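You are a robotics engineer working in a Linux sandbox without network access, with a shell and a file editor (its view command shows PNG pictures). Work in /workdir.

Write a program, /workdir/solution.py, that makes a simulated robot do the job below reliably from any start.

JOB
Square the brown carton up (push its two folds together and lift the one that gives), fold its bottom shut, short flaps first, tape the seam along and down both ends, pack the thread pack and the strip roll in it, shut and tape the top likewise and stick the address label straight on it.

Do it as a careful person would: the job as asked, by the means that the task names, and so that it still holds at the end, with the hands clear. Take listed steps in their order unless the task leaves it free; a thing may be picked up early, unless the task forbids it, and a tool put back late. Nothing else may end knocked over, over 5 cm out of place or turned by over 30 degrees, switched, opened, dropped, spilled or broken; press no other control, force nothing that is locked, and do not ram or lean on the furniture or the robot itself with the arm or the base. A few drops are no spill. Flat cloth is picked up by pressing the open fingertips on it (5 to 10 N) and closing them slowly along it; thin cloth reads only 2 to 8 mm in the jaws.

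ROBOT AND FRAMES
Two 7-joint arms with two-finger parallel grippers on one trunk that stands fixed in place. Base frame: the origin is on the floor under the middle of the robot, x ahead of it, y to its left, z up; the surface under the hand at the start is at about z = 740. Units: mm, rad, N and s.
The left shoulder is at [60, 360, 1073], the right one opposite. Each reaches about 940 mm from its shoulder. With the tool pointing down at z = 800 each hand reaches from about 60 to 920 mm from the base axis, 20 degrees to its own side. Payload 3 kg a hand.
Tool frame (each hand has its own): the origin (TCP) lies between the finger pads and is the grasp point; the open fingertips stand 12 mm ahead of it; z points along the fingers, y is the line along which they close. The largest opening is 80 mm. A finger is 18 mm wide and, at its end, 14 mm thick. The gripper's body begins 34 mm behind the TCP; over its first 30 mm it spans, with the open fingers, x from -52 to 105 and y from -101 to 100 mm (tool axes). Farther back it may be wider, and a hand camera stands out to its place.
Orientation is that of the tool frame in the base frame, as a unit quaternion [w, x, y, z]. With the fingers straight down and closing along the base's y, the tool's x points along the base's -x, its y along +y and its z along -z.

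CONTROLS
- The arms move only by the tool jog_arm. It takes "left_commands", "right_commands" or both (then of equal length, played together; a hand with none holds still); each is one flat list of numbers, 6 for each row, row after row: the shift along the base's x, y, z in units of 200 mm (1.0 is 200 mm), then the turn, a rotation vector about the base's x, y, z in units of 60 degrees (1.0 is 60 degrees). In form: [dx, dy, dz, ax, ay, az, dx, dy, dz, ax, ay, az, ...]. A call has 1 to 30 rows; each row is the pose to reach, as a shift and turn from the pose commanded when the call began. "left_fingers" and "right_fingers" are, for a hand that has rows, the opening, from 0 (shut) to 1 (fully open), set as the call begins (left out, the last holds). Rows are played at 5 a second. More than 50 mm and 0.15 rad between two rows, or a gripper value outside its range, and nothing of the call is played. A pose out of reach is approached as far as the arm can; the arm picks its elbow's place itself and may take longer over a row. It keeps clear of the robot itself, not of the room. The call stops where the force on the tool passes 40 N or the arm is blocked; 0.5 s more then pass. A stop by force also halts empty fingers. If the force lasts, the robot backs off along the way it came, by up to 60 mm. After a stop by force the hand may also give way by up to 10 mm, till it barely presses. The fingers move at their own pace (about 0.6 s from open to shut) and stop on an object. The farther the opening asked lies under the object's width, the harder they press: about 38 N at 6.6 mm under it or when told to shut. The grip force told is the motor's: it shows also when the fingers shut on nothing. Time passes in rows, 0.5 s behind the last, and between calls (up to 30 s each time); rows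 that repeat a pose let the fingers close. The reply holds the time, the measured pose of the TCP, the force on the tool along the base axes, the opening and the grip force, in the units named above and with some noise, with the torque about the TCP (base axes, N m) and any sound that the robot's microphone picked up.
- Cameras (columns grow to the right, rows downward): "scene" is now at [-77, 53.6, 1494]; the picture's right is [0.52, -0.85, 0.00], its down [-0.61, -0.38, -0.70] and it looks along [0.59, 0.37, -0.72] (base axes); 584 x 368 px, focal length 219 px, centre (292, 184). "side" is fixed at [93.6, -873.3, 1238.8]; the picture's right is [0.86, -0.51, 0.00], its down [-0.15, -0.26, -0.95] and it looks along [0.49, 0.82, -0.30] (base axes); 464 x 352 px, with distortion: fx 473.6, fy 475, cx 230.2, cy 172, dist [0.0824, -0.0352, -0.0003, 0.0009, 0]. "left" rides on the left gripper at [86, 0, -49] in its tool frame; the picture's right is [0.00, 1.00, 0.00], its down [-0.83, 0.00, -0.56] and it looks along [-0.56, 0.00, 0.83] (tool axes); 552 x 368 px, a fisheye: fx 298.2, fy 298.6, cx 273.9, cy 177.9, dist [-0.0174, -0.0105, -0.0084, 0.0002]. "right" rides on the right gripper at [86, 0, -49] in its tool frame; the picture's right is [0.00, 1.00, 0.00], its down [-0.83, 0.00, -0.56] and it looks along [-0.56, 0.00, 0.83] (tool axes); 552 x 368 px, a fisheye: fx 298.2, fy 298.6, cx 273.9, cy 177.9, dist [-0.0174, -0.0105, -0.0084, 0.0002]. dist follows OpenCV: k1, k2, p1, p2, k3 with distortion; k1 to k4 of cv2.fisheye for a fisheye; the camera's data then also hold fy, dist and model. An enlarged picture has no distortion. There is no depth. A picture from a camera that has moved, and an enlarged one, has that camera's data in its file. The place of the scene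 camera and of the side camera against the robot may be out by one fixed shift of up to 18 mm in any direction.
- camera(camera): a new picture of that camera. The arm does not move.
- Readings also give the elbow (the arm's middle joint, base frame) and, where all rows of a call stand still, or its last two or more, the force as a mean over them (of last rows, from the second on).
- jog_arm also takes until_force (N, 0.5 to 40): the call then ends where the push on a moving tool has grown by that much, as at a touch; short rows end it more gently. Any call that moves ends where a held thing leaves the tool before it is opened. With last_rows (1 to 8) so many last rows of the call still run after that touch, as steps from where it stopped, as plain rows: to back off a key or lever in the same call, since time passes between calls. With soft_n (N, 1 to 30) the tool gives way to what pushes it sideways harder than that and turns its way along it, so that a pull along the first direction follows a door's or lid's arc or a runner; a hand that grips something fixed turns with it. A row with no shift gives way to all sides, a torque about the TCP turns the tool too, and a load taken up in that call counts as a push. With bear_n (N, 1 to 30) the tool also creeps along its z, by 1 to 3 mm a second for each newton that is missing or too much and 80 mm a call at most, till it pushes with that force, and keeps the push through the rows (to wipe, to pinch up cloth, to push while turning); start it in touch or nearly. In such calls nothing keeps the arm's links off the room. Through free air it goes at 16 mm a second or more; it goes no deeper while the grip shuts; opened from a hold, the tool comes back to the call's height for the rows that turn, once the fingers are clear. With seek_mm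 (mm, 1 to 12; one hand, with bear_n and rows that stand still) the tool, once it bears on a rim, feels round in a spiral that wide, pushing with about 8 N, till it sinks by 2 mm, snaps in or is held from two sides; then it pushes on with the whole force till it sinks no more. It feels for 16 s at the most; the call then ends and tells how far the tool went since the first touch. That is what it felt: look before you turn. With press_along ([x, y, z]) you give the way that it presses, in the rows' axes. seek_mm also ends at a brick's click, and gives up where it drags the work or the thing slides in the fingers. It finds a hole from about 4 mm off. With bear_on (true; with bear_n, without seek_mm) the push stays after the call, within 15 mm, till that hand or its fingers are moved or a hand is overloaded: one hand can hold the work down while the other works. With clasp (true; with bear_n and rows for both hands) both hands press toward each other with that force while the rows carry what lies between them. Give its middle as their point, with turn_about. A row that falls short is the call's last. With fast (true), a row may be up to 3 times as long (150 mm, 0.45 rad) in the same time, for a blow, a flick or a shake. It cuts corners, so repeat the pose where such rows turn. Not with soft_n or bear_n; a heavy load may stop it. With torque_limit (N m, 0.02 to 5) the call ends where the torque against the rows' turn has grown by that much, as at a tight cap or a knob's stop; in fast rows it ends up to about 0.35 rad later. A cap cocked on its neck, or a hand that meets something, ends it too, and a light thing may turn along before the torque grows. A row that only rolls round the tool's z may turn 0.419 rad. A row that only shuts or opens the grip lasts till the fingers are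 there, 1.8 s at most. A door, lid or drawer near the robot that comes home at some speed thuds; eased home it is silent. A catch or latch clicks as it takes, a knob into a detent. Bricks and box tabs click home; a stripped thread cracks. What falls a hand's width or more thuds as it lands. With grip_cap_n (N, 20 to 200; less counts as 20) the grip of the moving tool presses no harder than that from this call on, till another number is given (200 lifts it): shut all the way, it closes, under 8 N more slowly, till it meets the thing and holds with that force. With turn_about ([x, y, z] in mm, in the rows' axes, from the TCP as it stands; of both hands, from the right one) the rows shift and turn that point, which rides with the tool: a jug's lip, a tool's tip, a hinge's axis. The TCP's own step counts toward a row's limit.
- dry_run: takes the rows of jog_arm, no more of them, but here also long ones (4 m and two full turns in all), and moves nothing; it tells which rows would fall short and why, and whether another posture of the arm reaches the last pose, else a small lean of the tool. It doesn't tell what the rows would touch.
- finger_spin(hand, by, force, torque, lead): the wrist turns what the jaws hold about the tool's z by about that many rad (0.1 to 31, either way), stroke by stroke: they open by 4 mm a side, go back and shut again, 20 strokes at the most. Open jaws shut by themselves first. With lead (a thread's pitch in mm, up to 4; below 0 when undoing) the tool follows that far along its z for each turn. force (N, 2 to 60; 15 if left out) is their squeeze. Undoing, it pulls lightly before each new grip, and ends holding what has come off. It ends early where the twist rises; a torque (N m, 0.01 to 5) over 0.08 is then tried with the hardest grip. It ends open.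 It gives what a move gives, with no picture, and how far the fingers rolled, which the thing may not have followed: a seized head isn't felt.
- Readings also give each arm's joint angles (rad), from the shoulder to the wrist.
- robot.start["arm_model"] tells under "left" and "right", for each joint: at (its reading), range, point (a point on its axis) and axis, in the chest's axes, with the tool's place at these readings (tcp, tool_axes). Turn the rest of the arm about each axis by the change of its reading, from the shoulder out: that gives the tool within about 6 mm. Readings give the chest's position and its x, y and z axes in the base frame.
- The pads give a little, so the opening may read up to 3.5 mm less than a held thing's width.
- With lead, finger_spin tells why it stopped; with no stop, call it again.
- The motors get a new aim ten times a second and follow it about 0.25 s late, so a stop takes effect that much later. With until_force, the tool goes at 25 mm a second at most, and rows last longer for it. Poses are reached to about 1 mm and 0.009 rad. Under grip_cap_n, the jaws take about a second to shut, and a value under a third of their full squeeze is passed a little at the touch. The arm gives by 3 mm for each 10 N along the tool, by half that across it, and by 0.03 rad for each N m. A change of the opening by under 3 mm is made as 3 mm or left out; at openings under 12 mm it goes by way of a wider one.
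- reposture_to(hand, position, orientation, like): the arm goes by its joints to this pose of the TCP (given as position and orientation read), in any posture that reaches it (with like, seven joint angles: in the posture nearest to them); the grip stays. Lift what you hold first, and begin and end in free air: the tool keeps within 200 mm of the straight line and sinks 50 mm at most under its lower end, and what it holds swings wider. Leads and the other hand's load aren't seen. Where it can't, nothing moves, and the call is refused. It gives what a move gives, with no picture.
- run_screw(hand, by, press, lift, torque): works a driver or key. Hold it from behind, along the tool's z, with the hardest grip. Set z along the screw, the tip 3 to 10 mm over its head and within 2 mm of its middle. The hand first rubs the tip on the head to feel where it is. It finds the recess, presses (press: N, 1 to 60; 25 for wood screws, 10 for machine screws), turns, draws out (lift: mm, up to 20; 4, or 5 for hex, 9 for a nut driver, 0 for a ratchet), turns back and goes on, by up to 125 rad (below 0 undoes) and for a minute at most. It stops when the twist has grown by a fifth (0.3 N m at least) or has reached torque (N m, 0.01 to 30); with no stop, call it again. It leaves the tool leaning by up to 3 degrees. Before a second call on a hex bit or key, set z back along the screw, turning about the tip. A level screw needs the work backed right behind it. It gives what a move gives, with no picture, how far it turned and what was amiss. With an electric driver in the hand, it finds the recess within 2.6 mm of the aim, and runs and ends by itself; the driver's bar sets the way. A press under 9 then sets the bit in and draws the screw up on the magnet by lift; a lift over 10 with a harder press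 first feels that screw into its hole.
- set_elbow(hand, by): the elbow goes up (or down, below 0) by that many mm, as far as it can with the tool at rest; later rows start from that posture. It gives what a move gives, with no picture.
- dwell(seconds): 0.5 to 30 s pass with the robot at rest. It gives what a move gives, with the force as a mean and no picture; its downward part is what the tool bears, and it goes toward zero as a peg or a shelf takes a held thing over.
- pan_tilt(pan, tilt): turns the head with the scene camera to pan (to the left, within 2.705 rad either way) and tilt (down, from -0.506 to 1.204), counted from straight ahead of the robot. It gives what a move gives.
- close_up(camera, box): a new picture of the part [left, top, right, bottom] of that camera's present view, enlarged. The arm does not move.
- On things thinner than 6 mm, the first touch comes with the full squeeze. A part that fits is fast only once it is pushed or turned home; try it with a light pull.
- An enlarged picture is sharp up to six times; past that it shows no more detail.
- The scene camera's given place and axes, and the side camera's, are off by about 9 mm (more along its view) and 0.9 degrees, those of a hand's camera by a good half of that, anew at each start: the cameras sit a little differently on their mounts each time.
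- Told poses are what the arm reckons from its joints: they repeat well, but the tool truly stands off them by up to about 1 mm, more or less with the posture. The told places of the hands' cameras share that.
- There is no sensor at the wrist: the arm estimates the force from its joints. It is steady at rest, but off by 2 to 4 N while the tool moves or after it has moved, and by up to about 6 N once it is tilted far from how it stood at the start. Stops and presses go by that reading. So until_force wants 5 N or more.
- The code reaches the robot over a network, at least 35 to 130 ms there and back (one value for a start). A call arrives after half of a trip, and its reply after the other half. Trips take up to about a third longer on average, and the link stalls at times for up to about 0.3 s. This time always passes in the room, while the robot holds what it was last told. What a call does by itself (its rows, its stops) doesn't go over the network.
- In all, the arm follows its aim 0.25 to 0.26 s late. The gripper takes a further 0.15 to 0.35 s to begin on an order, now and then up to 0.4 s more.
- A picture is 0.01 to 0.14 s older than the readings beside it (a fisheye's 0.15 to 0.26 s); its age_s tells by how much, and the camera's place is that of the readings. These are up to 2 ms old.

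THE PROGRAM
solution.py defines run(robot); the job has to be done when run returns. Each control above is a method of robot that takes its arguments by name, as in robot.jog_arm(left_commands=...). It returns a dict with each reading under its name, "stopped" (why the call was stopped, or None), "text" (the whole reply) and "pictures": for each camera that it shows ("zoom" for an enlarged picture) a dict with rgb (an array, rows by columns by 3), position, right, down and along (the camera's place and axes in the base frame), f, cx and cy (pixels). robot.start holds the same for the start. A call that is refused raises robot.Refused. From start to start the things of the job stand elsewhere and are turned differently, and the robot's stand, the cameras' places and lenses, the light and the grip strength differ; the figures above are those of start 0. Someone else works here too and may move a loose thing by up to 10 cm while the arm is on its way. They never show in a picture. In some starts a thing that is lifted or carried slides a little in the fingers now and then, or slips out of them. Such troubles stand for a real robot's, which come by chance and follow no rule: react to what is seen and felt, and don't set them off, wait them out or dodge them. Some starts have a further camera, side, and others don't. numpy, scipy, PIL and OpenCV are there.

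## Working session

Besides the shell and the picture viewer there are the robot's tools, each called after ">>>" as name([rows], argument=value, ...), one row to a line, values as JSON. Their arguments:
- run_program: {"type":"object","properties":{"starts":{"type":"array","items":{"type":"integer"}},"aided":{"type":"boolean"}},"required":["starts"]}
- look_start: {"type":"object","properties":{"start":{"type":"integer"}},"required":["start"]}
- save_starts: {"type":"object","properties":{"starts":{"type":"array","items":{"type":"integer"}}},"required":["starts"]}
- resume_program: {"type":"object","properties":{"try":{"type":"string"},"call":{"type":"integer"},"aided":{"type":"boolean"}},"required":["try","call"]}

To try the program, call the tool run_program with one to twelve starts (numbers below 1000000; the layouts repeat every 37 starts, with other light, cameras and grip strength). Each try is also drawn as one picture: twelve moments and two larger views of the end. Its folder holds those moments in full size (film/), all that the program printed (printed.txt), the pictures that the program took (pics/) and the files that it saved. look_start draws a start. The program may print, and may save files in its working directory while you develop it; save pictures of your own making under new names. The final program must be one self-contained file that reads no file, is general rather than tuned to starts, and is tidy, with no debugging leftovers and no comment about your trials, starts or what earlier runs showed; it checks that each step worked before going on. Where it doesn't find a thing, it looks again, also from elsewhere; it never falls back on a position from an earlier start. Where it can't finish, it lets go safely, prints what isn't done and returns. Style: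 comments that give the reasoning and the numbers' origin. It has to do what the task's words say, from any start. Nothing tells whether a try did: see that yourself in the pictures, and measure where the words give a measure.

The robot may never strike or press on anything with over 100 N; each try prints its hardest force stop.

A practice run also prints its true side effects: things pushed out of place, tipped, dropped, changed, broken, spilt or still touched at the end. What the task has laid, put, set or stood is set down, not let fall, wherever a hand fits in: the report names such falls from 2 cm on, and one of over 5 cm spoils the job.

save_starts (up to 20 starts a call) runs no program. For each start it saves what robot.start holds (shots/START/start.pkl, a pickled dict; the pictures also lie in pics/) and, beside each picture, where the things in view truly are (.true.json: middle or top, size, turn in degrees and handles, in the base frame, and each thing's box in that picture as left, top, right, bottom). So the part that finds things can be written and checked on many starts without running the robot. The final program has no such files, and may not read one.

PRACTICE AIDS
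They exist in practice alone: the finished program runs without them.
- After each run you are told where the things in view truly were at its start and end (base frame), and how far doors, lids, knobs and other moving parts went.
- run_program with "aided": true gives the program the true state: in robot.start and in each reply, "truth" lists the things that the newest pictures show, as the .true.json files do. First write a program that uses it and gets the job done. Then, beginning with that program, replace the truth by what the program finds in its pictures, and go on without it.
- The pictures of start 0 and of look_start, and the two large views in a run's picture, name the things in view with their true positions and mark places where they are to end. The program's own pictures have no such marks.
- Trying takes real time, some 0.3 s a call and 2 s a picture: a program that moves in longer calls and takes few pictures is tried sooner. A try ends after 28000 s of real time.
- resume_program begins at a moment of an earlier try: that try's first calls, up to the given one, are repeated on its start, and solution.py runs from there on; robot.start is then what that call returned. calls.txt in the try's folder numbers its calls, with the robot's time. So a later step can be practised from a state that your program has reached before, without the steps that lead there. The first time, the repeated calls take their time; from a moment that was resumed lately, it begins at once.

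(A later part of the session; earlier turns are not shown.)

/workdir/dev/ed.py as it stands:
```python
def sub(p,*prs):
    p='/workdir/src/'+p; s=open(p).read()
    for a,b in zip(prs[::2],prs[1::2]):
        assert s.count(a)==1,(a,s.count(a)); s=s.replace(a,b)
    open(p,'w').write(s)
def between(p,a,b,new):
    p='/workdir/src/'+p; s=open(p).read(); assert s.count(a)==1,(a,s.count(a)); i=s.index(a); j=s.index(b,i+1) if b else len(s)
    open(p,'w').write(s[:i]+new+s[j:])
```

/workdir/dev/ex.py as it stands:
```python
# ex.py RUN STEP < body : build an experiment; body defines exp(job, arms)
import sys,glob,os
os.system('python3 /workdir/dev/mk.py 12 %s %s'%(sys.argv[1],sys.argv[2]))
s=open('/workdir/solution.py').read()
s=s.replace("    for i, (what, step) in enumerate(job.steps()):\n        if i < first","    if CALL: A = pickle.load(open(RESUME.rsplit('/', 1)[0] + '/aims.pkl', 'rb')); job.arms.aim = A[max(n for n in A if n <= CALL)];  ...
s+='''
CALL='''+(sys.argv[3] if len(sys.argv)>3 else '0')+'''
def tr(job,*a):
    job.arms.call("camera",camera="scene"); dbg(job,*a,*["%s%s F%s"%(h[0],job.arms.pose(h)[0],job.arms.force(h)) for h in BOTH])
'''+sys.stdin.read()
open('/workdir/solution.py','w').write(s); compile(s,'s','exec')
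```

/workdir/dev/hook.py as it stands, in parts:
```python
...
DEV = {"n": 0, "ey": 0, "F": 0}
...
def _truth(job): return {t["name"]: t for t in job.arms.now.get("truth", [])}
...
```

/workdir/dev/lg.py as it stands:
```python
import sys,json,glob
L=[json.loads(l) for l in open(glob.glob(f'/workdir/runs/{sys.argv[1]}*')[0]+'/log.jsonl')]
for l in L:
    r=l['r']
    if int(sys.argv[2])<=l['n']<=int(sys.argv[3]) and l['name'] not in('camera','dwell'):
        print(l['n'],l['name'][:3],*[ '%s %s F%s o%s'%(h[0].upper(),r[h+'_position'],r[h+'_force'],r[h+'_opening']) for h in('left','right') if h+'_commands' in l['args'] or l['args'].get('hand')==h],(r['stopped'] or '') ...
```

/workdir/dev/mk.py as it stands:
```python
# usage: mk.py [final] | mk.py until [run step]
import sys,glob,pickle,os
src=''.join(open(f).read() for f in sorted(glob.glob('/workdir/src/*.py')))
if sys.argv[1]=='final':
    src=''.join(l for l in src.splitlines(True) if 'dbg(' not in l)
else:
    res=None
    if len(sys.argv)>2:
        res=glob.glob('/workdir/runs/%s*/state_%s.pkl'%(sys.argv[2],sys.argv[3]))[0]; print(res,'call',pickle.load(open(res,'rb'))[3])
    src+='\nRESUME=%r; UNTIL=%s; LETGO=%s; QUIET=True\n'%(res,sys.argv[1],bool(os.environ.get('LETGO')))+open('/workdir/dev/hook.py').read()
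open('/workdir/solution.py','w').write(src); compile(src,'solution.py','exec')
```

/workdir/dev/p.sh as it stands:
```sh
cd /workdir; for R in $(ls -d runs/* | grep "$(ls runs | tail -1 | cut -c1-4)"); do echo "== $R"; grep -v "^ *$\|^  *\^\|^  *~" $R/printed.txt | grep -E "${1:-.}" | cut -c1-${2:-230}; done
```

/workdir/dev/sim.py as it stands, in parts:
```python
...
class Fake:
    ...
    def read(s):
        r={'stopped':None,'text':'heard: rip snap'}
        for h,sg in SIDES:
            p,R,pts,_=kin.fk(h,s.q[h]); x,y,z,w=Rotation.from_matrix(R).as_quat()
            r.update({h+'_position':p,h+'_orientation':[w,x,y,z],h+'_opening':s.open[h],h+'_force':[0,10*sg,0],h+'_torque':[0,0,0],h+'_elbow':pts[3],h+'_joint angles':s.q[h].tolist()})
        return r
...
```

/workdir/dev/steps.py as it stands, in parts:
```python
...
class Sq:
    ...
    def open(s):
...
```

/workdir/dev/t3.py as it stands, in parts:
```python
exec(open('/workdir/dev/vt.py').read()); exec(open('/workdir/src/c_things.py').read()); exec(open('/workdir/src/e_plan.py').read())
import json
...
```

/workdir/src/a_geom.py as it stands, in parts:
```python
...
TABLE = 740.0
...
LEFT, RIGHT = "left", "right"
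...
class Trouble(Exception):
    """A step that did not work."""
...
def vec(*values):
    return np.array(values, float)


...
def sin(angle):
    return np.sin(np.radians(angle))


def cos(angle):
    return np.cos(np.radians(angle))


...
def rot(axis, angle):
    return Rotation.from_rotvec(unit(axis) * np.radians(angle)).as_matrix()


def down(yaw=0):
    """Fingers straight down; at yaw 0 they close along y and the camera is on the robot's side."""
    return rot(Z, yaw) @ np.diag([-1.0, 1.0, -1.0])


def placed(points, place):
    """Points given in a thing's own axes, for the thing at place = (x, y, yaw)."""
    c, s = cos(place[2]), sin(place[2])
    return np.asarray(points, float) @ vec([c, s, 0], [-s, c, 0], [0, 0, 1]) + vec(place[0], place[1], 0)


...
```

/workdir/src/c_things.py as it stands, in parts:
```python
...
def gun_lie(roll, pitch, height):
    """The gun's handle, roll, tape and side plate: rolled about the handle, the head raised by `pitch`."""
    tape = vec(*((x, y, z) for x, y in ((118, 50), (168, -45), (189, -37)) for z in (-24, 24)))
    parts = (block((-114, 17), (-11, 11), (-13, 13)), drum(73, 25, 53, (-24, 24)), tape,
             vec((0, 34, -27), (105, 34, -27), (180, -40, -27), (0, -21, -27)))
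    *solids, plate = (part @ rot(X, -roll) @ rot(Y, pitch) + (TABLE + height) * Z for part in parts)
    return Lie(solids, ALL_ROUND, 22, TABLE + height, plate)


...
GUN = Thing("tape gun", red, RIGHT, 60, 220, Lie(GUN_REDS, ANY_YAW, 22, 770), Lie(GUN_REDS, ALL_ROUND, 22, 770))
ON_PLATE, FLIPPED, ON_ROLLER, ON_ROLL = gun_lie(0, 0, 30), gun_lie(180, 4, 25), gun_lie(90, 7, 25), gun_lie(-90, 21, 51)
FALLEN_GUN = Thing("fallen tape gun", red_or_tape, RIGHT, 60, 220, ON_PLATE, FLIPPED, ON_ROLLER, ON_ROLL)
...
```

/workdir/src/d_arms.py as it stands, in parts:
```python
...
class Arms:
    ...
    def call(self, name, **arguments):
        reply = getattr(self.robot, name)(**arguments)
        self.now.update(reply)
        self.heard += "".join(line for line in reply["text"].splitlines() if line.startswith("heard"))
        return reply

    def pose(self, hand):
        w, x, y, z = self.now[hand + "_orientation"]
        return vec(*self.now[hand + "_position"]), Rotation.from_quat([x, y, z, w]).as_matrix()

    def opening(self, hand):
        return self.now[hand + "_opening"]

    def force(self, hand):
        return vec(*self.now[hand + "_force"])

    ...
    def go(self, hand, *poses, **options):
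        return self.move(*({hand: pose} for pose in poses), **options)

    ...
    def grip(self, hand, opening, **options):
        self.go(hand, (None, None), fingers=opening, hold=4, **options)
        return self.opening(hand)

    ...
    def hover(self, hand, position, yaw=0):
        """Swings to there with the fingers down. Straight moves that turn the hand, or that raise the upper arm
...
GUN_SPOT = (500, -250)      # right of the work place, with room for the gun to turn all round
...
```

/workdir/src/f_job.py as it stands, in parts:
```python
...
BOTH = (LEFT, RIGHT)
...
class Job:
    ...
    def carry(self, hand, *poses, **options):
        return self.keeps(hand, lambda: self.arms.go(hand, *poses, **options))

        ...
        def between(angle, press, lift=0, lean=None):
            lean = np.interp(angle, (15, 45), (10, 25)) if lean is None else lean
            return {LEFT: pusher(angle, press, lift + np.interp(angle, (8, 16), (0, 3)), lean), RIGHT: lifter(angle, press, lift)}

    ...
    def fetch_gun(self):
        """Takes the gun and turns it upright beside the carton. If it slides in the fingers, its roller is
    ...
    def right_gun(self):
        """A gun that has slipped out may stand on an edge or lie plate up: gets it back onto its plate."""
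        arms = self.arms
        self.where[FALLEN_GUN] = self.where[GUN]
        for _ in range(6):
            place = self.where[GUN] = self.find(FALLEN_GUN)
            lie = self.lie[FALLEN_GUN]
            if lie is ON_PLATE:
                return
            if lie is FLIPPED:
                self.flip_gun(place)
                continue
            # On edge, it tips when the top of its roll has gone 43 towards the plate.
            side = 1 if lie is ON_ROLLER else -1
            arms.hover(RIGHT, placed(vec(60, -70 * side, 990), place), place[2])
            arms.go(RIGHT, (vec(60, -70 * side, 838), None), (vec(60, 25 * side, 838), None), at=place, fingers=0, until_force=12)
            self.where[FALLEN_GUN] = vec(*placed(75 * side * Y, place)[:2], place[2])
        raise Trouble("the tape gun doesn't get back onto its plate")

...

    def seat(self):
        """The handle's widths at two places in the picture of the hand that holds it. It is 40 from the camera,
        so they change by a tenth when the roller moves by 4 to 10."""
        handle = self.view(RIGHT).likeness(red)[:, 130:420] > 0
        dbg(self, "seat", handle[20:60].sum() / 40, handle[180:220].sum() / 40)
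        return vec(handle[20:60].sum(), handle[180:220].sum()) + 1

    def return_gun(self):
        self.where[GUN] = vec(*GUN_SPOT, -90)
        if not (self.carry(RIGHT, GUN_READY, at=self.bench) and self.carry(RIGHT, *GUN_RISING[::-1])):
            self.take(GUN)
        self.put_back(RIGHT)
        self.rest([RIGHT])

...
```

>>> resume_program(try="077_start14", call=256, aided=true)

```text
start 14: the program ran to its end; ended at 786 s after 124 calls; force stops 0; side effects: none; picture: runs/084_start14/film.png
truly, at the start (base frame, mm): brown carton middle [636.0, 53.0, 742.0], turned -67.0 degrees; thread pack middle [633.0, 261.0, 765.0], turned 146.0 degrees; brown carton inside top [600.0, 37.0, 813.0], turned -67.0 degrees; strip roll middle [536.0, 391.0, 765.0], turned -3.0 degrees; address label middle [789.0, 267.0, 815.0], turned -63.0 degrees; brown carton back bottom flap middle [615.0, -108.0, 751.0], turned to 0.0 degrees (shut 90.0, open 0.0); brown carton right bottom flap middle [630.0, -134.0, 744.0], turned to -0.0 degrees (shut 90.0, open 0.0); brown carton back wall middle [690.0, -76.0, 751.0], turned to 178.0 degrees (shut 90.0, open 0.0); brown carton front bottom flap middle [561.0, 21.0, 742.0], turned to 0.0 degrees (shut 90.0, open 0.0); brown carton left bottom flap middle [553.0, 51.0, 748.0], turned to 0.0 degrees (shut 90.0, open 0.0); brown carton right wall middle [702.0, -104.0, 744.0], turned to 2.0 degrees (shut 90.0, open 0.0); brown carton left wall middle [625.0, 80.0, 748.0], turned to 2.0 degrees (shut 90.0, open 0.0); brown carton back top flap middle [765.0, -45.0, 751.0], turned to 0.0 degrees (shut 90.0, open 0.0); brown carton right top flap middle [773.0, -74.0, 744.0], turned to -0.0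 degrees (shut 90.0, open 0.0); brown carton left top flap middle [696.0, 110.0, 748.0], turned to 0.0 degrees (shut 90.0, open 0.0); brown carton front top flap middle [711.0, 84.0, 742.0], turned to 0.0 degrees (shut 90.0, open 0.0)
truly, at the end (base frame, mm): brown carton middle [451.0, 133.0, 856.0], turned -180.0 degrees; thread pack middle [661.0, 384.0, 765.0], turned -179.0 degrees; brown carton inside top [451.0, 61.0, 896.0], turned -180.0 degrees; strip roll middle [536.0, 405.0, 765.0], turned 10.0 degrees; address label middle [789.0, 267.0, 815.0], turned -63.0 degrees; red tape gun middle [483.0, -279.0, 769.0], turned 90.0 degrees; brown carton front bottom flap middle [451.0, 105.0, 925.0], turned to 49.9 degrees (shut 90.0, open 0.0); brown carton back wall middle [449.0, -11.0, 856.0], turned to 90.9 degrees (shut 90.0, open 0.0); brown carton back bottom flap middle [449.0, 16.0, 925.0], turned to 49.5 degrees (shut 90.0, open 0.0); brown carton right bottom flap middle [384.0, 60.0, 896.0], turned to 92.8 degrees (shut 90.0, open 0.0); brown carton left bottom flap middle [516.0, 62.0, 896.0], turned to 93.9 degrees (shut 90.0, open 0.0); brown carton right wall middle [348.0, 60.0, 856.0], turned to 89.1 degrees (shut 90.0, open 0.0); brown carton front top flap middle [451.0, 132.0, 775.0], turned to 0.5 degrees (shut 90.0, open 0.0); brown carton back top flap middle [449.0, -11.0, 775.0], turned to -0.1 degrees (shut 90.0, open 0.0); brown carton right top flap middle [348.0, 61.0, 779.0], turned to -0.0 degrees (shut 90.0, open 0.0)
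truly, parts that move: brown carton back bottom flap turns from 90 (shut) to 0 (open) degrees: 0 at the start, 0 to 49.5 on the way, 49.5 at the end; brown carton right bottom flap turns from 90 (shut) to 0 (open) degrees: -0 at the start, -0 to 92.8 on the way, 92.8 at the end; brown carton back wall turns from 90 (shut) to 0 (open) degrees: 178 at the start, 90.9 to 178 on the way, 90.9 at the end; brown carton front bottom flap turns from 90 (shut) to 0 (open) degrees: 0 at the start, 0 to 49.9 on the way, 49.9 at the end; brown carton left bottom flap turns from 90 (shut) to 0 (open) degrees: 0 at the start, 0 to 93.9 on the way, 93.9 at the end; brown carton right wall turns from 90 (shut) to 0 (open) degrees: 2 at the start, 2 to 89.1 on the way, 89.1 at the end; brown carton left wall turns from 90 (shut) to 0 (open) degrees: 2 at the start, 2 to 89.1 on the way, 89.1 at the end; brown carton back top flap turns from 90 (shut) to 0 (open) degrees: 0 at the start, -0.1 to 0 on the way, -0.1 at the end
```

```bash
cd /workdir; sh dev/p.sh
```

```text
== runs/084_start14
  #263 spot fallen tape gun [ 686.4 -422.4   15. ] lie0 tilt0 share 0.00 err [0.1 3.  1. ]
#264 righted [719.0, -399.0, 769.0] 14.0 0 [[632.0, -439.0, 769.0]] [ 626.2 -425.5 1014. ] [-0.6 -1.3  0.7] 80.0
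  #270 jog_arm stopped in row 4 (right hand): the held thing left the tool; the commanded pose is now the measured one
  #271 SLIP right [ 766.6 -391.5 1024.4] [ 0.  0. -1.] after 8.8 s
#272 flipped [712.0, -231.0, 767.0] 57.0 176 [[647.0, -300.0, 761.0]] [ 766.6 -391.5 1024.4] [-0.4 -1.  -0.5] 0.0
  #276 spot fallen tape gun None lie0 tilt176 share 0.00 
  #281 survey fallen tape gun [ 690. -273.   55.] 0.61265504 ||
  #285 spot fallen tape gun [ 678. -255.   55.] lie1 tilt176 share 0.00 err [ 0.5 -2.  -2. ]
  #299 spot fallen tape gun [ 500. -313.   90.] lie0 tilt0 share 0.00 err [0. 1. 0.]
  #303 spot fallen tape gun [ 500. -313.   90.] lie0 tilt0 share 0.00 err [0. 1. 0.]
#304 righted [483.0, -276.0, 769.0] 90.0 0 [[500.0, -370.0, 769.0]] [ 440.4 -313.2 1014.3] [ 0.4 -1.1 -0.1] 80.0
#314 flipped [514.0, -275.0, 768.0] 90.0 174 [[497.0, -369.0, 761.0]] [ 500.4 -415.4  774.5] [ 0.3 -1.1  0.8] 39.9
  #319 spot fallen tape gun [ 500. -313.   90.] lie1 tilt176 share 0.00 err [4. 1. 0.]
  #323 spot fallen tape gun [ 497. -313.   90.] lie1 tilt175 share 0.00 err [5. 1. 0.]
  #337 spot fallen tape gun [ 500. -316.   90.] lie0 tilt0 share 0.00 err [-1.  1.  0.]
  #341 spot fallen tape gun [ 500. -316.   90.] lie0 tilt0 share 0.00 err [-1.  1.  0.]
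#342 righted [484.0, -280.0, 769.0] 90.0 0 [[501.0, -373.0, 769.0]] [ 439.9 -316.  1014. ] [-1.7  0.   0.8] 80.0
#352 flipped [515.0, -276.0, 767.0] 90.0 176 [[498.0, -370.0, 761.0]] [ 500.5 -415.1  773.4] [ 0.1 -1.9  0.2] 39.9
  #357 spot fallen tape gun [ 500. -313.   90.] lie1 tilt176 share 0.00 err [2. 1. 0.]
  #361 spot fallen tape gun [ 500. -313.   90.] lie1 tilt176 share 0.00 err [2. 1. 0.]
  #375 spot fallen tape gun [ 500. -316.   90.] lie0 tilt0 share 0.00 err [0. 0. 0.]
  #379 spot fallen tape gun [ 497. -316.   90.] lie0 tilt0 share 0.00 err [-3.  0.  0.]
#380 righted [483.0, -279.0, 769.0] 90.0 0 [[500.0, -372.0, 769.0]] [ 439.9 -316.3 1014.3] [-0.4 -0.6  0.5] 80.0
```

```bash
cd /workdir; grep -H SLIP runs/080_start13/printed.txt runs/080_start26/printed.txt runs/079_start32/printed.txt runs/079_start26/printed.txt | tail -12; ls runs/079_start32/*.pkl runs/079_start26/*.pkl runs/079_start13/state_5.pkl; cat > /tmp/e2.py <<'E'
def gt(job,tag):
    job.arms.call("camera",camera="scene"); t=_truth(job).get("red tape gun",{})
    print("#%d"%DEV["n"],tag,t.get("centre"),t.get("yaw"),t.get("tilt"),t.get("handles"),job.arms.pose(RIGHT)[0],job.arms.force(RIGHT),job.arms.opening(RIGHT))
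def exp(job,arms):
    arms.aim={h:arms.pose(h) for h in BOTH}
    job.where[GUN]=vec(*arms.pose(RIGHT)[0][:2],0); job.fallen.add(GUN)
    arms.call("pan_tilt",pan=-0.3,tilt=0.75)
    job.home.setdefault(GUN,(vec(680,-380,0),None,0))
    try:
        job.fetch_gun(); gt(job,"up"); job.return_gun(); gt(job,"back")
    except Trouble as e: print("FAILED",e)
    print(" "*3000)
E
```

```text
runs/080_start13/printed.txt:  #456 SLIP right [ 499.8 -254.6  846. ] [ 0.   0.3 -1. ] after 9.8 s
runs/080_start13/printed.txt:  #472 SLIP right [ 499.6 -249.6  805.2] [ 0. -0. -1.] after 5.3 s
runs/080_start13/printed.txt:  #488 SLIP right [ 500.1 -379.8  965.7] [-0.  1. -0.] after 9.0 s
runs/080_start26/printed.txt:  #185 SLIP right [ 500.5 -379.1  965.5] [-0.  1. -0.] after 13.2 s
runs/079_start13/state_5.pkl
runs/079_start26/aims.pkl
runs/079_start26/state_0.pkl
runs/079_start26/state_1.pkl
runs/079_start26/state_2.pkl
runs/079_start26/state_3.pkl
runs/079_start26/state_4.pkl
runs/079_start26/state_5.pkl
runs/079_start32/aims.pkl
runs/079_start32/state_0.pkl
runs/079_start32/state_1.pkl
runs/079_start32/state_2.pkl
runs/079_start32/state_3.pkl
runs/079_start32/state_4.pkl
runs/079_start32/state_5.pkl
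```

```bash
cd /workdir; cp runs/079_start13/state_5.pkl runs/080_start13/; python3 dev/lg.py 079_start32 250 268; python3 dev/ex.py 080_start13 5 488 < /tmp/e2.py
```

```text
252 rep R [759.1, -351.3, 960.2] F[0.6, 0.4, -0.7] o80.0 
253 jog R [759.3, -351.2, 825.5] F[-0.6, 0.1, -0.2] o40.0 
256 jog R [759.0, -351.0, 770.6] F[0.0, 1.0, -0.3] o40.0 
257 jog R [759.0, -351.0, 770.2] F[-1.0, 1.0, 0.9] o22.0 
258 jog R [758.6, -351.3, 794.9] F[0.7, -0.1, -4.4] o22.0 
261 jog R [759.1, -351.4, 919.1] F[-0.3, 0.0, -1.6] o0.0 stopped in row 6 (right hand): the held thing left the tool;
262 jog R [759.2, -351.5, 919.3] F[-0.4, 0.4, -1.3] o0.0 
263 jog R [759.3, -351.5, 975.2] F[-0.1, 0.3, -0.8] o0.0 
264 rep R [699.9, -351.3, 1018.4] F[0.1, 0.8, -1.0] o0.0 
265 jog R [700.1, -351.3, 1018.4] F[0.2, 0.8, -1.0] o79.6 
268 pan 
/workdir/runs/080_start13/state_5.pkl call 258
```

>>> resume_program(try="080_start13", call=488, aided=true)

```text
start 13: the program ran to its end; ended at 989 s after 47 calls; force stops 0; side effects: swap gun is still touched; picture: runs/085_start13/film.png
truly, at the start (base frame, mm): thread pack middle [460.0, 223.0, 765.0], turned -54.0 degrees; brown carton inside top [538.0, 18.0, 813.0], turned -122.0 degrees; strip roll middle [413.0, 332.0, 765.0], turned 22.0 degrees; address label middle [726.0, 297.0, 815.0], turned -100.0 degrees; brown carton back bottom flap middle [428.0, -78.0, 751.0], turned to 0.0 degrees (shut 90.0, open 0.0); brown carton back wall middle [497.0, -121.0, 751.0], turned to 178.0 degrees (shut 90.0, open 0.0); brown carton right bottom flap middle [415.0, -105.0, 744.0], turned to -0.0 degrees (shut 90.0, open 0.0); brown carton right wall middle [481.0, -147.0, 744.0], turned to 2.0 degrees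 (shut 90.0, open 0.0); brown carton front bottom flap middle [503.0, 40.0, 742.0], turned to 0.0 degrees (shut 90.0, open 0.0); brown carton left bottom flap middle [522.0, 64.0, 748.0], turned to 0.0 degrees (shut 90.0, open 0.0); brown carton left wall middle [588.0, 22.0, 748.0], turned to 2.0 degrees (shut 90.0, open 0.0); brown carton back top flap middle [566.0, -165.0, 751.0], turned to 0.0 degrees (shut 90.0, open 0.0); brown carton right top flap middle [546.0, -188.0, 744.0], turned to -0.0 degrees (shut 90.0, open 0.0); brown carton front top flap middle [641.0, -47.0, 742.0], turned to 0.0 degrees (shut 90.0, open 0.0); brown carton left top flap middle [653.0, -19.0, 748.0], turned to 0.0 degrees (shut 90.0, open 0.0); red tape gun middle [523.0, -324.0, 769.0], turned -14.0 degrees
truly, at the end (base frame, mm): thread pack middle [554.0, 396.0, 765.0], turned 0.0 degrees; brown carton inside top [426.0, 265.0, 813.0], turned -97.0 degrees; strip roll middle [615.0, 308.0, 765.0], turned 39.0 degrees; address label middle [726.0, 297.0, 815.0], turned -100.0 degrees; red tape gun middle [394.0, 8.0, 789.0], turned 176.0 degrees; brown carton right wall middle [446.0, 92.0, 744.0], turned to 2.0 degrees (shut 90.0, open 0.0); brown carton right bottom flap middle [369.0, 101.0, 744.0], turned to -0.0 degrees (shut 90.0, open 0.0); brown carton back wall middle [449.0, 122.0, 751.0], turned to 178.0 degrees (shut 90.0, open 0.0); brown carton back bottom flap middle [369.0, 131.0, 751.0], turned to 0.0 degrees (shut 90.0, open 0.0); brown carton right top flap middle [523.0, 83.0, 744.0], turned to -0.0 degrees (shut 90.0, open 0.0); brown carton back top flap middle [530.0, 112.0, 750.0], turned to 0.4 degrees (shut 90.0, open 0.0); brown carton front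 bottom flap middle [384.0, 270.0, 742.0], turned to 0.0 degrees (shut 90.0, open 0.0); brown carton front top flap middle [546.0, 251.0, 742.0], turned to 0.2 degrees (shut 90.0, open 0.0); brown carton left bottom flap middle [392.0, 299.0, 748.0], turned to 0.4 degrees (shut 90.0, open 0.0); brown carton left wall middle [469.0, 291.0, 748.0], turned to 2.0 degrees (shut 90.0, open 0.0); brown carton left top flap middle [546.0, 282.0, 748.0], turned to 0.0 degrees (shut 90.0, open 0.0)
truly, parts that move: brown carton back bottom flap turns from 90 (shut) to 0 (open) degrees: 0 at the start, 0 to 0 on the way, 0 at the end; brown carton back wall turns from 90 (shut) to 0 (open) degrees: 178 at the start, 178 to 178 on the way, 178 at the end; brown carton right bottom flap turns from 90 (shut) to 0 (open) degrees: -0 at the start, -0 to -0 on the way, -0 at the end; brown carton right wall turns from 90 (shut) to 0 (open) degrees: 2 at the start, 2 to 2 on the way, 2 at the end; brown carton front bottom flap turns from 90 (shut) to 0 (open) degrees: 0 at the start, 0 to 0.1 on the way, 0 at the end; brown carton left bottom flap turns from 90 (shut) to 0 (open) degrees: 0 at the start, 0 to 0.4 on the way, 0.4 at the end; brown carton left wall turns from 90 (shut) to 0 (open) degrees: 2 at the start, 2 to 2 on the way, 2 at the end; brown carton back top flap turns from 90 (shut) to 0 (open) degrees: 0 at the start, 0 to 0.4 on the way, 0.4 at the end
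```

```bash
cd /workdir; sh dev/p.sh
```

```text
== runs/085_start13
  #494 spot fallen tape gun [ 509.2 -307.9  225. ] lie3 tilt90 share 0.00 err [-2.9 -4.6 -1. ]
  #498 spot fallen tape gun [ 512.2 -304.9  225. ] lie3 tilt90 share 0.00 err [ 0.1 -1.6 -1. ]
  #499 POSTURE right [0.6, -0.19, -0.68, 2.46, -0.16, 0.83, -3.65] [1.239, -0.52, -1.285, 2.429, -0.614, 0.97, -3.552]
  #505 spot fallen tape gun [ 477.2 -263.9  215. ] lie3 tilt90 share 0.00 err [-0.9 -0.4  2. ]
  #512 spot fallen tape gun [ 449.1 -223.4  200. ] lie3 tilt90 share 0.00 err [-2.9 -4.5 -2. ]
  #519 spot fallen tape gun [ 438.5 -171.   190. ] lie3 tilt90 share 0.00 err [-0.   2.8  2. ]
  #526 spot fallen tape gun [ 440.5 -118.1  180. ] lie3 tilt90 share 0.00 err [8.4 1.  2. ]
  #533 spot fallen tape gun [461.5 -55.1 180. ] lie3 tilt90 share 0.00 err [29.4  3.   3. ]
FAILED the tape gun doesn't get back onto its plate
```

```bash
cd /workdir; python3 - <<'E'
exec(open('dev/ed.py').read())
between('f_job.py','''            # On edge, it tips when''','''            self.where[FALLEN_GUN] = vec(*placed(75''','''            # On edge, it tips when the top of its roll has gone 45 towards the plate. The shut fingers rise
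            # as they push, as that side of the roll does; a level push would only slide it.
            side, low = (1, 828) if lie is ON_ROLLER else (-1, 818)
            arms.hover(RIGHT, placed(vec(45, -62 * side, 990), place), place[2])
            arms.go(RIGHT, *((vec(45, y * side, low + up), None) for y, up in ((-62, 60), (-62, 0), (-46, 0), (20, 42))),
                    at=place, fingers=0, until_force=12)
''')
E
python3 dev/ex.py 080_start13 5 488 < /tmp/e2.py
```

```text
/workdir/runs/080_start13/state_5.pkl call 258
```

>>> resume_program(try="080_start13", call=488, aided=true)

```text
start 13: the program ran to its end; ended at 923 s after 50 calls; force stops 0; side effects: none; picture: runs/086_start13/film.png
truly, at the start (base frame, mm): thread pack middle [460.0, 223.0, 765.0], turned -54.0 degrees; brown carton inside top [538.0, 18.0, 813.0], turned -122.0 degrees; strip roll middle [413.0, 332.0, 765.0], turned 22.0 degrees; address label middle [726.0, 297.0, 815.0], turned -100.0 degrees; brown carton back bottom flap middle [428.0, -78.0, 751.0], turned to 0.0 degrees (shut 90.0, open 0.0); brown carton back wall middle [497.0, -121.0, 751.0], turned to 178.0 degrees (shut 90.0, open 0.0); brown carton right bottom flap middle [415.0, -105.0, 744.0], turned to -0.0 degrees (shut 90.0, open 0.0); brown carton right wall middle [481.0, -147.0, 744.0], turned to 2.0 degrees (shut 90.0, open 0.0); brown carton front bottom flap middle [503.0, 40.0, 742.0], turned to 0.0 degrees (shut 90.0, open 0.0); brown carton left bottom flap middle [522.0, 64.0, 748.0], turned to 0.0 degrees (shut 90.0, open 0.0); brown carton left wall middle [588.0, 22.0, 748.0], turned to 2.0 degrees (shut 90.0, open 0.0); brown carton back top flap middle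 [566.0, -165.0, 751.0], turned to 0.0 degrees (shut 90.0, open 0.0); brown carton right top flap middle [546.0, -188.0, 744.0], turned to -0.0 degrees (shut 90.0, open 0.0); brown carton front top flap middle [641.0, -47.0, 742.0], turned to 0.0 degrees (shut 90.0, open 0.0); brown carton left top flap middle [653.0, -19.0, 748.0], turned to 0.0 degrees (shut 90.0, open 0.0); red tape gun middle [523.0, -324.0, 769.0], turned -14.0 degrees
truly, at the end (base frame, mm): brown carton middle [451.0, 175.0, 742.0], turned -91.0 degrees; thread pack middle [554.0, 396.0, 765.0], turned 0.0 degrees; brown carton inside top [412.0, 176.0, 813.0], turned -91.0 degrees; strip roll middle [614.0, 308.0, 765.0], turned 40.0 degrees; address label middle [726.0, 297.0, 815.0], turned -100.0 degrees; brown carton left bottom flap middle [374.0, 206.0, 748.0], turned to 0.4 degrees (shut 90.0, open 0.0); brown carton left wall middle [452.0, 205.0, 748.0], turned to 2.0 degrees (shut 90.0, open 0.0); brown carton front bottom flap middle [370.0, 176.0, 742.0], turned to 0.0 degrees (shut 90.0, open 0.0); brown carton left top flap middle [529.0, 203.0, 748.0], turned to 0.0 degrees (shut 90.0, open 0.0); brown carton front top flap middle [532.0, 173.0, 742.0], turned to 0.2 degrees (shut 90.0, open 0.0); orange border strip middle [562.0, -610.0, 751.0], turned -91.0 degrees
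truly, parts that move: brown carton back bottom flap turns from 90 (shut) to 0 (open) degrees: 0 at the start, 0 to 0 on the way, 0 at the end; brown carton back wall turns from 90 (shut) to 0 (open) degrees: 178 at the start, 178 to 178 on the way, 178 at the end; brown carton right bottom flap turns from 90 (shut) to 0 (open) degrees: -0 at the start, -0 to -0 on the way, -0 at the end; brown carton right wall turns from 90 (shut) to 0 (open) degrees: 2 at the start, 2 to 2 on the way, 2 at the end; brown carton front bottom flap turns from 90 (shut) to 0 (open) degrees: 0 at the start, 0 to 0 on the way, 0 at the end; brown carton left bottom flap turns from 90 (shut) to 0 (open) degrees: 0 at the start, 0 to 0.4 on the way, 0.4 at the end; brown carton left wall turns from 90 (shut) to 0 (open) degrees: 2 at the start, 2 to 2 on the way, 2 at the end; brown carton back top flap turns from 90 (shut) to 0 (open) degrees: 0 at the start, 0 to 0.4 on the way, 0.4 at the end
```

```bash
cd /workdir; sh dev/p.sh;  python3 dev/ex.py 079_start32 5 262 < /tmp/e2.py
```

```text
== runs/086_start13
  #494 spot fallen tape gun [ 509.2 -307.9  225. ] lie3 tilt90 share 0.00 err [-2.9 -4.6 -1. ]
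  #498 spot fallen tape gun [ 512.2 -304.9  225. ] lie3 tilt90 share 0.00 err [ 0.1 -1.6 -1. ]
  #499 POSTURE right [0.5, -0.16, -0.54, 2.45, -0.11, 0.83, -3.65] [1.265, -0.476, -1.279, 2.424, -0.567, 0.946, -3.555]
  #505 spot fallen tape gun [ 432.2 -203.9  205. ] lie0 tilt0 share 0.00 err [ 1.5 -1.3 -1. ]
  #509 spot fallen tape gun [ 432.2 -206.9  205. ] lie0 tilt0 share 0.00 err [ 1.5 -4.3 -1. ]
  #513 spot tape gun [ 428.1 -203.1  205.6] lie1 tilt0 share 0.90 err [-2.6 -0.6 -0.4]
  #517 spot tape gun [ 430.3 -202.   206. ] lie1 tilt0 share 0.94 err [-0.4  0.6 -0. ]
  #522 seat 182.4 137.1 || C [451.0, 175.0, 742.0] y-91.0 t0 bbf:0 btf:0 bw:178 fbf:0 lbf:0 ltf:0 lw:2 rbf:0 rtf:0 rw:2
  #527 seat 178.95 138.375 || C [451.0, 175.0, 742.0] y-91.0 t0 fbf:0 ftf:0 lbf:0 ltf:0 lw:2
#528 up [660.0, -190.0, 1086.0] -180.0 90 [[684.0, -190.0, 1178.0]] [ 659.  -190.1 1125.1] [ 1.4 -1.6 -6.2] 22.0
#538 back None None None None [ 400.  -360.2 1080.4] [-0.8 -0.5 -1.7] 40.0
/workdir/runs/079_start32/state_5.pkl call 236
```

>>> resume_program(try="079_start32", call=262, aided=true)

```text
start 32: the program ran to its end; ended at 641 s after 67 calls; force stops 0; side effects: none; picture: runs/087_start32/film.png
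truly, at the start (base frame, mm): brown carton middle [725.0, 93.0, 742.0], turned -109.0 degrees; thread pack middle [754.0, 388.0, 765.0], turned 20.0 degrees; brown carton inside top [688.0, 106.0, 813.0], turned -109.0 degrees; strip roll middle [545.0, 310.0, 765.0], turned -95.0 degrees; address label middle [927.0, 294.0, 815.0], turned -86.0 degrees; brown carton back wall middle [680.0, -40.0, 751.0], turned to 178.0 degrees (shut 90.0, open 0.0); brown carton back top flap middle [757.0, -66.0, 751.0], turned to 0.0 degrees (shut 90.0, open 0.0); brown carton right bottom flap middle [597.0, -43.0, 744.0], turned to -0.0 degrees (shut 90.0, open 0.0); brown carton back bottom flap middle [603.0, -13.0, 751.0], turned to 0.0 degrees (shut 90.0, open 0.0); red tape gun middle [794.0, -326.0, 769.0], turned 12.0 degrees; brown carton front top flap middle [802.0, 67.0, 742.0], turned to 0.0 degrees (shut 90.0, open 0.0); brown carton front bottom flap middle [648.0, 119.0, 742.0], turned to 0.0 degrees (shut 90.0, open 0.0); brown carton left wall middle [735.0, 121.0, 748.0], turned to 2.0 degrees (shut 90.0, open 0.0); brown carton left top flap middle [808.0, 96.0, 748.0], turned to 0.0 degrees (shut 90.0, open 0.0); brown carton left bottom flap middle [662.0, 146.0, 748.0], turned to 0.0 degrees (shut 90.0, open 0.0); carton leaflet middle [1034.0, -5.0, 873.0], turned -90.0 degrees
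truly, at the end (base frame, mm): brown carton middle [451.0, 132.0, 856.0], turned 180.0 degrees; thread pack middle [754.0, 388.0, 765.0], turned 20.0 degrees; brown carton inside top [450.0, 60.0, 896.0], turned 180.0 degrees; strip roll middle [544.0, 404.0, 765.0], turned -80.0 degrees; address label middle [927.0, 294.0, 815.0], turned -86.0 degrees; red tape gun middle [643.0, -259.0, 786.0], turned 90.0 degrees; brown carton front bottom flap middle [450.0, 105.0, 925.0], turned to 49.7 degrees (shut 90.0, open 0.0); brown carton back wall middle [449.0, -12.0, 856.0], turned to 90.6 degrees (shut 90.0, open 0.0); brown carton back top flap middle [449.0, -11.0, 775.0], turned to 0.7 degrees (shut 90.0, open 0.0); brown carton left wall middle [551.0, 59.0, 856.0], turned to 89.4 degrees (shut 90.0, open 0.0); brown carton back bottom flap middle [449.0, 15.0, 925.0], turned to 49.4 degrees (shut 90.0, open 0.0); brown carton left top flap middle [551.0, 59.0, 779.0], turned to 0.0 degrees (shut 90.0, open 0.0); brown carton left bottom flap middle [516.0, 60.0, 895.0], turned to 95.5 degrees (shut 90.0, open 0.0); orange border strip middle [712.0, -560.0, 751.0], turned -91.0 degrees; brown carton right bottom flap middle [383.0, 60.0, 898.0], turned to 90.2 degrees (shut 90.0, open 0.0); brown carton right wall middle [348.0, 61.0, 856.0], turned to 89.4 degrees (shut 90.0, open 0.0)
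truly, parts that move: brown carton back wall turns from 90 (shut) to 0 (open) degrees: 178 at the start, 45.1 to 178 on the way, 90.6 at the end; brown carton back top flap turns from 90 (shut) to 0 (open) degrees: 0 at the start, -0.1 to 0.7 on the way, 0.7 at the end; brown carton right bottom flap turns from 90 (shut) to 0 (open) degrees: -0 at the start, -0 to 161.1 on the way, 90.2 at the end; brown carton back bottom flap turns from 90 (shut) to 0 (open) degrees: 0 at the start, 0 to 89.8 on the way, 49.4 at the end; brown carton front top flap turns from 90 (shut) to 0 (open) degrees: 0 at the start, 0 to 0.8 on the way, 0 at the end; brown carton front bottom flap turns from 90 (shut) to 0 (open) degrees: 0 at the start, 0 to 90 on the way, 49.7 at the end; brown carton left wall turns from 90 (shut) to 0 (open) degrees: 2 at the start, 2 to 134.9 on the way, 89.4 at the end; brown carton left top flap turns from 90 (shut) to 0 (open) degrees: 0 at the start, 0 to 0 on the way, 0 at the end
```

```bash
cd /workdir; sh dev/p.sh
```

```text
== runs/087_start32
  #268 spot fallen tape gun [ 747.3 -387.6   25. ] lie2 tilt90 share 0.00 err [-0.6 -1.  -2. ]
  #272 spot fallen tape gun [ 747.3 -387.6   25. ] lie2 tilt90 share 0.00 err [-0.6 -1.  -2. ]
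  #279 spot fallen tape gun [ 736.6 -361.6   40. ] lie2 tilt90 share 0.00 err [-0.9 -0.9  1. ]
  #283 spot fallen tape gun [ 736.6 -361.6   40. ] lie2 tilt90 share 0.00 err [-0.9 -0.9  1. ]
  #290 spot fallen tape gun [ 730.4 -349.2   45. ] lie2 tilt90 share 0.00 err [-1.9  0.9  1. ]
  #294 spot fallen tape gun [ 727.4 -352.2   45. ] lie2 tilt90 share 0.00 err [-4.9 -2.1  1. ]
  #301 spot fallen tape gun [ 710.4 -329.1   55. ] lie2 tilt90 share 0.00 err [-1.1 -1.1 -2. ]
  #305 spot fallen tape gun [ 710.4 -329.1   55. ] lie2 tilt90 share 0.00 err [-1.1 -1.1 -2. ]
  #312 spot fallen tape gun [ 687.9 -310.1   70. ] lie2 tilt90 share 0.00 err [-1.1  0.6  1. ]
  #316 spot fallen tape gun [ 687.9 -310.1   70. ] lie2 tilt90 share 0.00 err [-1.1  0.6  1. ]
  #323 spot fallen tape gun [ 659.4 -299.5   85. ] lie2 tilt90 share 0.00 err [ 0.6 -1.1  2. ]
  #327 spot fallen tape gun [ 659.4 -299.5   85. ] lie2 tilt90 share 0.00 err [ 0.6 -1.1  2. ]
FAILED the tape gun doesn't get back onto its plate
```

```bash
cd /workdir; python3 - <<'E'
exec(open('dev/ed.py').read())
sub('c_things.py','''    """The gun's handle, roll, tape and side plate: rolled about the handle, the head raised by `pitch`."""''',
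'''    """The gun's handle, roll, tape and side plate: rolled about the handle, the head raised by `pitch`.
    It is gripped at the handle's middle."""''','''22, TABLE + height, plate)''','''22, TABLE + height - 45 * sin(pitch), plate)''')
between('f_job.py','''            if lie is FLIPPED:
                self.flip_gun''','''    def seat(self):''','''            grip = vec(-85 if lie is FLIPPED else -45, 0, lie.grip)
            arms.hover(RIGHT, placed(grip + 220 * Z, place), place[2])
            arms.go(RIGHT, (grip + 40 * Z, None), at=place, fingers=50)
            if not arms.go(RIGHT, (grip, None), at=place, step=8, until_force=10):
                (self.flip_gun if lie is FLIPPED else self.topple_gun)(place)
        raise Trouble("the tape gun doesn't get back onto its plate")

    def topple_gun(self, place):
        """Twists it 15 degrees past its tipping point, so high that the hand's body clears the table."""
        arms, side = self.arms, 1 if self.lie[FALLEN_GUN] is ON_ROLLER else -1
        turn = rot(Y, 6) @ rot(X, -40 * side) @ down()
        arms.grip(RIGHT, 0, grip_cap_n=200)
        self.held[RIGHT] = FALLEN_GUN
        if self.carry(RIGHT, (vec(-45, 20 * side, 790), turn), at=place, turn=4):
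            del self.held[RIGHT]
            arms.grip(RIGHT, 70)
            arms.go(RIGHT, (vec(-45, 20 * side, 790) - 80 * turn[:, 2], None), at=place, step=10)

    def flip_gun(self, place):
        """Lifted by its tail in a light grip, the gun swivels till it hangs 20 off the vertical. Then its
        head is set down the other way round, and the tail is lowered."""
        arms, (x, y), length = self.arms, GUN_SPOT, 275       # from that grip to the gun's far end
        arms.grip(RIGHT, 0, grip_cap_n=20)
        self.held[RIGHT] = FALLEN_GUN
        up = [(placed(vec(190 - length * cos(a), 0, 765 + length * sin(a)), place), None) for a in range(10, 71, 10)]
        over = [(vec(x, y + 110 - length * cos(a), 772 + (length - 10) * sin(a)), rot(X, min(1.15 * a, 70)) @ down(-90))
                for a in range(70, -1, -10)]
        if self.carry(RIGHT, *up, (vec(x, y, 1040), down(-90)), *over, step=15, turn=4):
            del self.held[RIGHT]
            arms.grip(RIGHT, 40)
            self.where[FALLEN_GUN] = vec(x, y - 65, 90)

''')
E
python3 dev/ex.py 079_start32 5 262 < /tmp/e2.py
```

```text
/workdir/runs/079_start32/state_5.pkl call 236
```

>>> resume_program(try="079_start32", call=262, aided=true)

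```text
start 32: the program ran to its end; ended at 602 s after 77 calls; force stops 0; side effects: none; picture: runs/088_start32/film.png
truly, at the start (base frame, mm): brown carton middle [725.0, 93.0, 742.0], turned -109.0 degrees; thread pack middle [754.0, 388.0, 765.0], turned 20.0 degrees; brown carton inside top [688.0, 106.0, 813.0], turned -109.0 degrees; strip roll middle [545.0, 310.0, 765.0], turned -95.0 degrees; address label middle [927.0, 294.0, 815.0], turned -86.0 degrees; brown carton back wall middle [680.0, -40.0, 751.0], turned to 178.0 degrees (shut 90.0, open 0.0); brown carton back top flap middle [757.0, -66.0, 751.0], turned to 0.0 degrees (shut 90.0, open 0.0); brown carton right bottom flap middle [597.0, -43.0, 744.0], turned to -0.0 degrees (shut 90.0, open 0.0); brown carton back bottom flap middle [603.0, -13.0, 751.0], turned to 0.0 degrees (shut 90.0, open 0.0); red tape gun middle [794.0, -326.0, 769.0], turned 12.0 degrees; brown carton front top flap middle [802.0, 67.0, 742.0], turned to 0.0 degrees (shut 90.0, open 0.0); brown carton front bottom flap middle [648.0, 119.0, 742.0], turned to 0.0 degrees (shut 90.0, open 0.0); brown carton left wall middle [735.0, 121.0, 748.0], turned to 2.0 degrees (shut 90.0, open 0.0); brown carton left top flap middle [808.0, 96.0, 748.0], turned to 0.0 degrees (shut 90.0, open 0.0); brown carton left bottom flap middle [662.0, 146.0, 748.0], turned to 0.0 degrees (shut 90.0, open 0.0); carton leaflet middle [1034.0, -5.0, 873.0], turned -90.0 degrees
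truly, at the end (base frame, mm): brown carton middle [451.0, 132.0, 856.0], turned 180.0 degrees; thread pack middle [754.0, 388.0, 765.0], turned 20.0 degrees; brown carton inside top [450.0, 60.0, 896.0], turned 180.0 degrees; strip roll middle [544.0, 404.0, 765.0], turned -80.0 degrees; address label middle [927.0, 294.0, 815.0], turned -86.0 degrees; brown carton front bottom flap middle [450.0, 105.0, 925.0], turned to 49.7 degrees (shut 90.0, open 0.0); brown carton right bottom flap middle [383.0, 60.0, 898.0], turned to 90.2 degrees (shut 90.0, open 0.0); brown carton left bottom flap middle [516.0, 60.0, 895.0], turned to 95.5 degrees (shut 90.0, open 0.0); brown carton right wall middle [348.0, 61.0, 856.0], turned to 89.4 degrees (shut 90.0, open 0.0); brown carton back bottom flap middle [449.0, 15.0, 925.0], turned to 49.4 degrees (shut 90.0, open 0.0); brown carton front top flap middle [451.0, 132.0, 775.0], turned to 0.0 degrees (shut 90.0, open 0.0); brown carton left wall middle [551.0, 59.0, 856.0], turned to 89.4 degrees (shut 90.0, open 0.0); brown carton back wall middle [449.0, -12.0, 856.0], turned to 90.6 degrees (shut 90.0, open 0.0); brown carton right top flap middle [348.0, 61.0, 779.0], turned to -0.0 degrees (shut 90.0, open 0.0)
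truly, parts that move: brown carton back wall turns from 90 (shut) to 0 (open) degrees: 178 at the start, 90.6 to 178 on the way, 90.6 at the end; brown carton back top flap turns from 90 (shut) to 0 (open) degrees: 0 at the start, 0 to 0.7 on the way, 0.7 at the end; brown carton right bottom flap turns from 90 (shut) to 0 (open) degrees: -0 at the start, -0 to 90.2 on the way, 90.2 at the end; brown carton back bottom flap turns from 90 (shut) to 0 (open) degrees: 0 at the start, 0 to 49.4 on the way, 49.4 at the end; brown carton front top flap turns from 90 (shut) to 0 (open) degrees: 0 at the start, 0 to 0 on the way, 0 at the end; brown carton front bottom flap turns from 90 (shut) to 0 (open) degrees: 0 at the start, 0 to 49.7 on the way, 49.7 at the end; brown carton left wall turns from 90 (shut) to 0 (open) degrees: 2 at the start, 2 to 89.4 on the way, 89.4 at the end; brown carton left top flap turns from 90 (shut) to 0 (open) degrees: 0 at the start, 0 to 0 on the way, 0 at the end
```

```bash
cd /workdir; sh dev/p.sh . 150; cp runs/079_start26/state_5.pkl runs/080_start26/;  python3 dev/ex.py 080_start26 5 185 < /tmp/e2.py
```

```text
== runs/088_start32
  #268 spot fallen tape gun [ 747.3 -387.6   25. ] lie2 tilt90 share 0.00 err [-0.6 -1.  -2. ]
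  #272 spot fallen tape gun [ 747.3 -387.6   25. ] lie2 tilt90 share 0.00 err [-0.6 -1.  -2. ]
  #284 spot fallen tape gun [ 738.3 -357.6   45. ] lie0 tilt0 share 0.00 err [-2.3 -3.1  3. ]
  #288 spot tape gun [ 738.7 -353.9   42.3] lie0 tilt0 share 0.79 err [-1.9  0.6  0.3]
  #292 spot tape gun [ 736.6 -358.    41.8] lie0 tilt0 share 0.88 err [-4.1 -3.5 -0.2]
  #297 spot fallen tape gun [ 739.6 -358.    45. ] lie0 tilt0 share 0.88 err [-1.1 -3.5  3. ]
  #301 spot tape gun [ 738.9 -354.1   42.3] lie0 tilt0 share 0.80 err [-1.7  0.5  0.3]
  #305 spot tape gun [ 736.  -358.4   41.8] lie0 tilt0 share 0.85 err [-4.6 -3.9 -0.2]
  #310 spot fallen tape gun [ 739.  -352.4   40. ] lie0 tilt0 share 0.85 err [-1.6  2.1 -2. ]
  #314 spot tape gun [ 738.7 -354.1   42.4] lie0 tilt0 share 0.84 err [-1.9  0.4  0.4]
  #318 spot tape gun [ 736.2 -358.3   41.9] lie0 tilt0 share 0.91 err [-4.4 -3.7 -0.1]
  #323 seat 151.2 116.125 || C [451.0, 132.0, 856.0] y180.0 t90 bbf:49 fbf:49 lbf:95 rbf:90 rw:89
  #328 seat 147.325 115.25 || C [451.0, 132.0, 856.0] y180.0 t90 bbf:49 bw:90 fbf:49 ftf:0 lbf:95 ltf:0 lw:89 rbf:90 rtf:0 rw:89
#329 up [659.0, -189.0, 1082.0] 179.0 90 [[682.0, -190.0, 1174.0]] [ 659.5 -190.7 1125.1] [ 0.7  0.3 -6.4] 22.0
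#339 back None None None None [ 400.  -359.6 1079.6] [ 0.6  0.  -1.8] 40.0
/workdir/runs/080_start26/state_5.pkl call 287
```

>>> resume_program(try="080_start26", call=185, aided=true)

```text
start 26: the program ran to its end; ended at 369 s after 55 calls; force stops 0; side effects: none; picture: runs/089_start26/film.png
truly, at the start (base frame, mm): thread pack middle [592.0, 269.0, 765.0], turned 63.0 degrees; brown carton inside top [530.0, 75.0, 813.0], turned -151.0 degrees; strip roll middle [412.0, 242.0, 765.0], turned -154.0 degrees; address label middle [726.0, 273.0, 815.0], turned -117.0 degrees; brown carton back top flap middle [466.0, -99.0, 751.0], turned to 0.0 degrees (shut 90.0, open 0.0); brown carton back wall middle [427.0, -27.0, 751.0], turned to 178.0 degrees (shut 90.0, open 0.0); brown carton right top flap middle [438.0, -110.0, 744.0], turned to -0.0 degrees (shut 90.0, open 0.0); brown carton right wall middle [400.0, -42.0, 744.0], turned to 2.0 degrees (shut 90.0, open 0.0); brown carton front top flap middle [588.0, -31.0, 742.0], turned to 0.0 degrees (shut 90.0, open 0.0); brown carton back bottom flap middle [388.0, 44.0, 751.0], turned to 0.0 degrees (shut 90.0, open 0.0); brown carton left top flap middle [613.0, -13.0, 748.0], turned to 0.0 degrees (shut 90.0, open 0.0); brown carton right bottom flap middle [363.0, 26.0, 744.0], turned to -0.0 degrees (shut 90.0, open 0.0); brown carton left wall middle [576.0, 55.0, 748.0], turned to 2.0 degrees (shut 90.0, open 0.0); brown carton front bottom flap middle [510.0, 111.0, 742.0], turned to 0.0 degrees (shut 90.0, open 0.0); brown carton left bottom flap middle [538.0, 122.0, 748.0], turned to 0.0 degrees (shut 90.0, open 0.0); label feeder middle [749.0, 261.0, 777.0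], turned -117.0 degrees
truly, at the end (base frame, mm): thread pack middle [636.0, 314.0, 765.0], turned 63.0 degrees; brown carton inside top [530.0, 75.0, 813.0], turned -151.0 degrees; strip roll middle [412.0, 242.0, 765.0], turned -154.0 degrees; address label middle [726.0, 273.0, 815.0], turned -117.0 degrees; brown carton right top flap middle [438.0, -110.0, 744.0], turned to -0.0 degrees (shut 90.0, open 0.0); brown carton back top flap middle [466.0, -99.0, 751.0], turned to 0.0 degrees (shut 90.0, open 0.0); brown carton left bottom flap middle [538.0, 122.0, 748.0], turned to 0.0 degrees (shut 90.0, open 0.0); brown carton front bottom flap middle [510.0, 111.0, 742.0], turned to 0.0 degrees (shut 90.0, open 0.0); orange border strip middle [562.0, -610.0, 751.0], turned -91.0 degrees
truly, parts that move: brown carton back top flap turns from 90 (shut) to 0 (open) degrees: 0 at the start, 0 to 0 on the way, 0 at the end; brown carton back wall turns from 90 (shut) to 0 (open) degrees: 178 at the start, 178 to 178 on the way, 178 at the end; brown carton right top flap turns from 90 (shut) to 0 (open) degrees: -0 at the start, -0 to -0 on the way, -0 at the end; brown carton right wall turns from 90 (shut) to 0 (open) degrees: 2 at the start, 2 to 2 on the way, 2 at the end; brown carton front top flap turns from 90 (shut) to 0 (open) degrees: 0 at the start, 0 to 0 on the way, 0 at the end; brown carton back bottom flap turns from 90 (shut) to 0 (open) degrees: 0 at the start, 0 to 0 on the way, 0 at the end; brown carton left top flap turns from 90 (shut) to 0 (open) degrees: 0 at the start, 0 to 0 on the way, 0 at the end; brown carton right bottom flap turns from 90 (shut) to 0 (open) degrees: -0 at the start, -0 to -0 on the way, -0 at the end
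```

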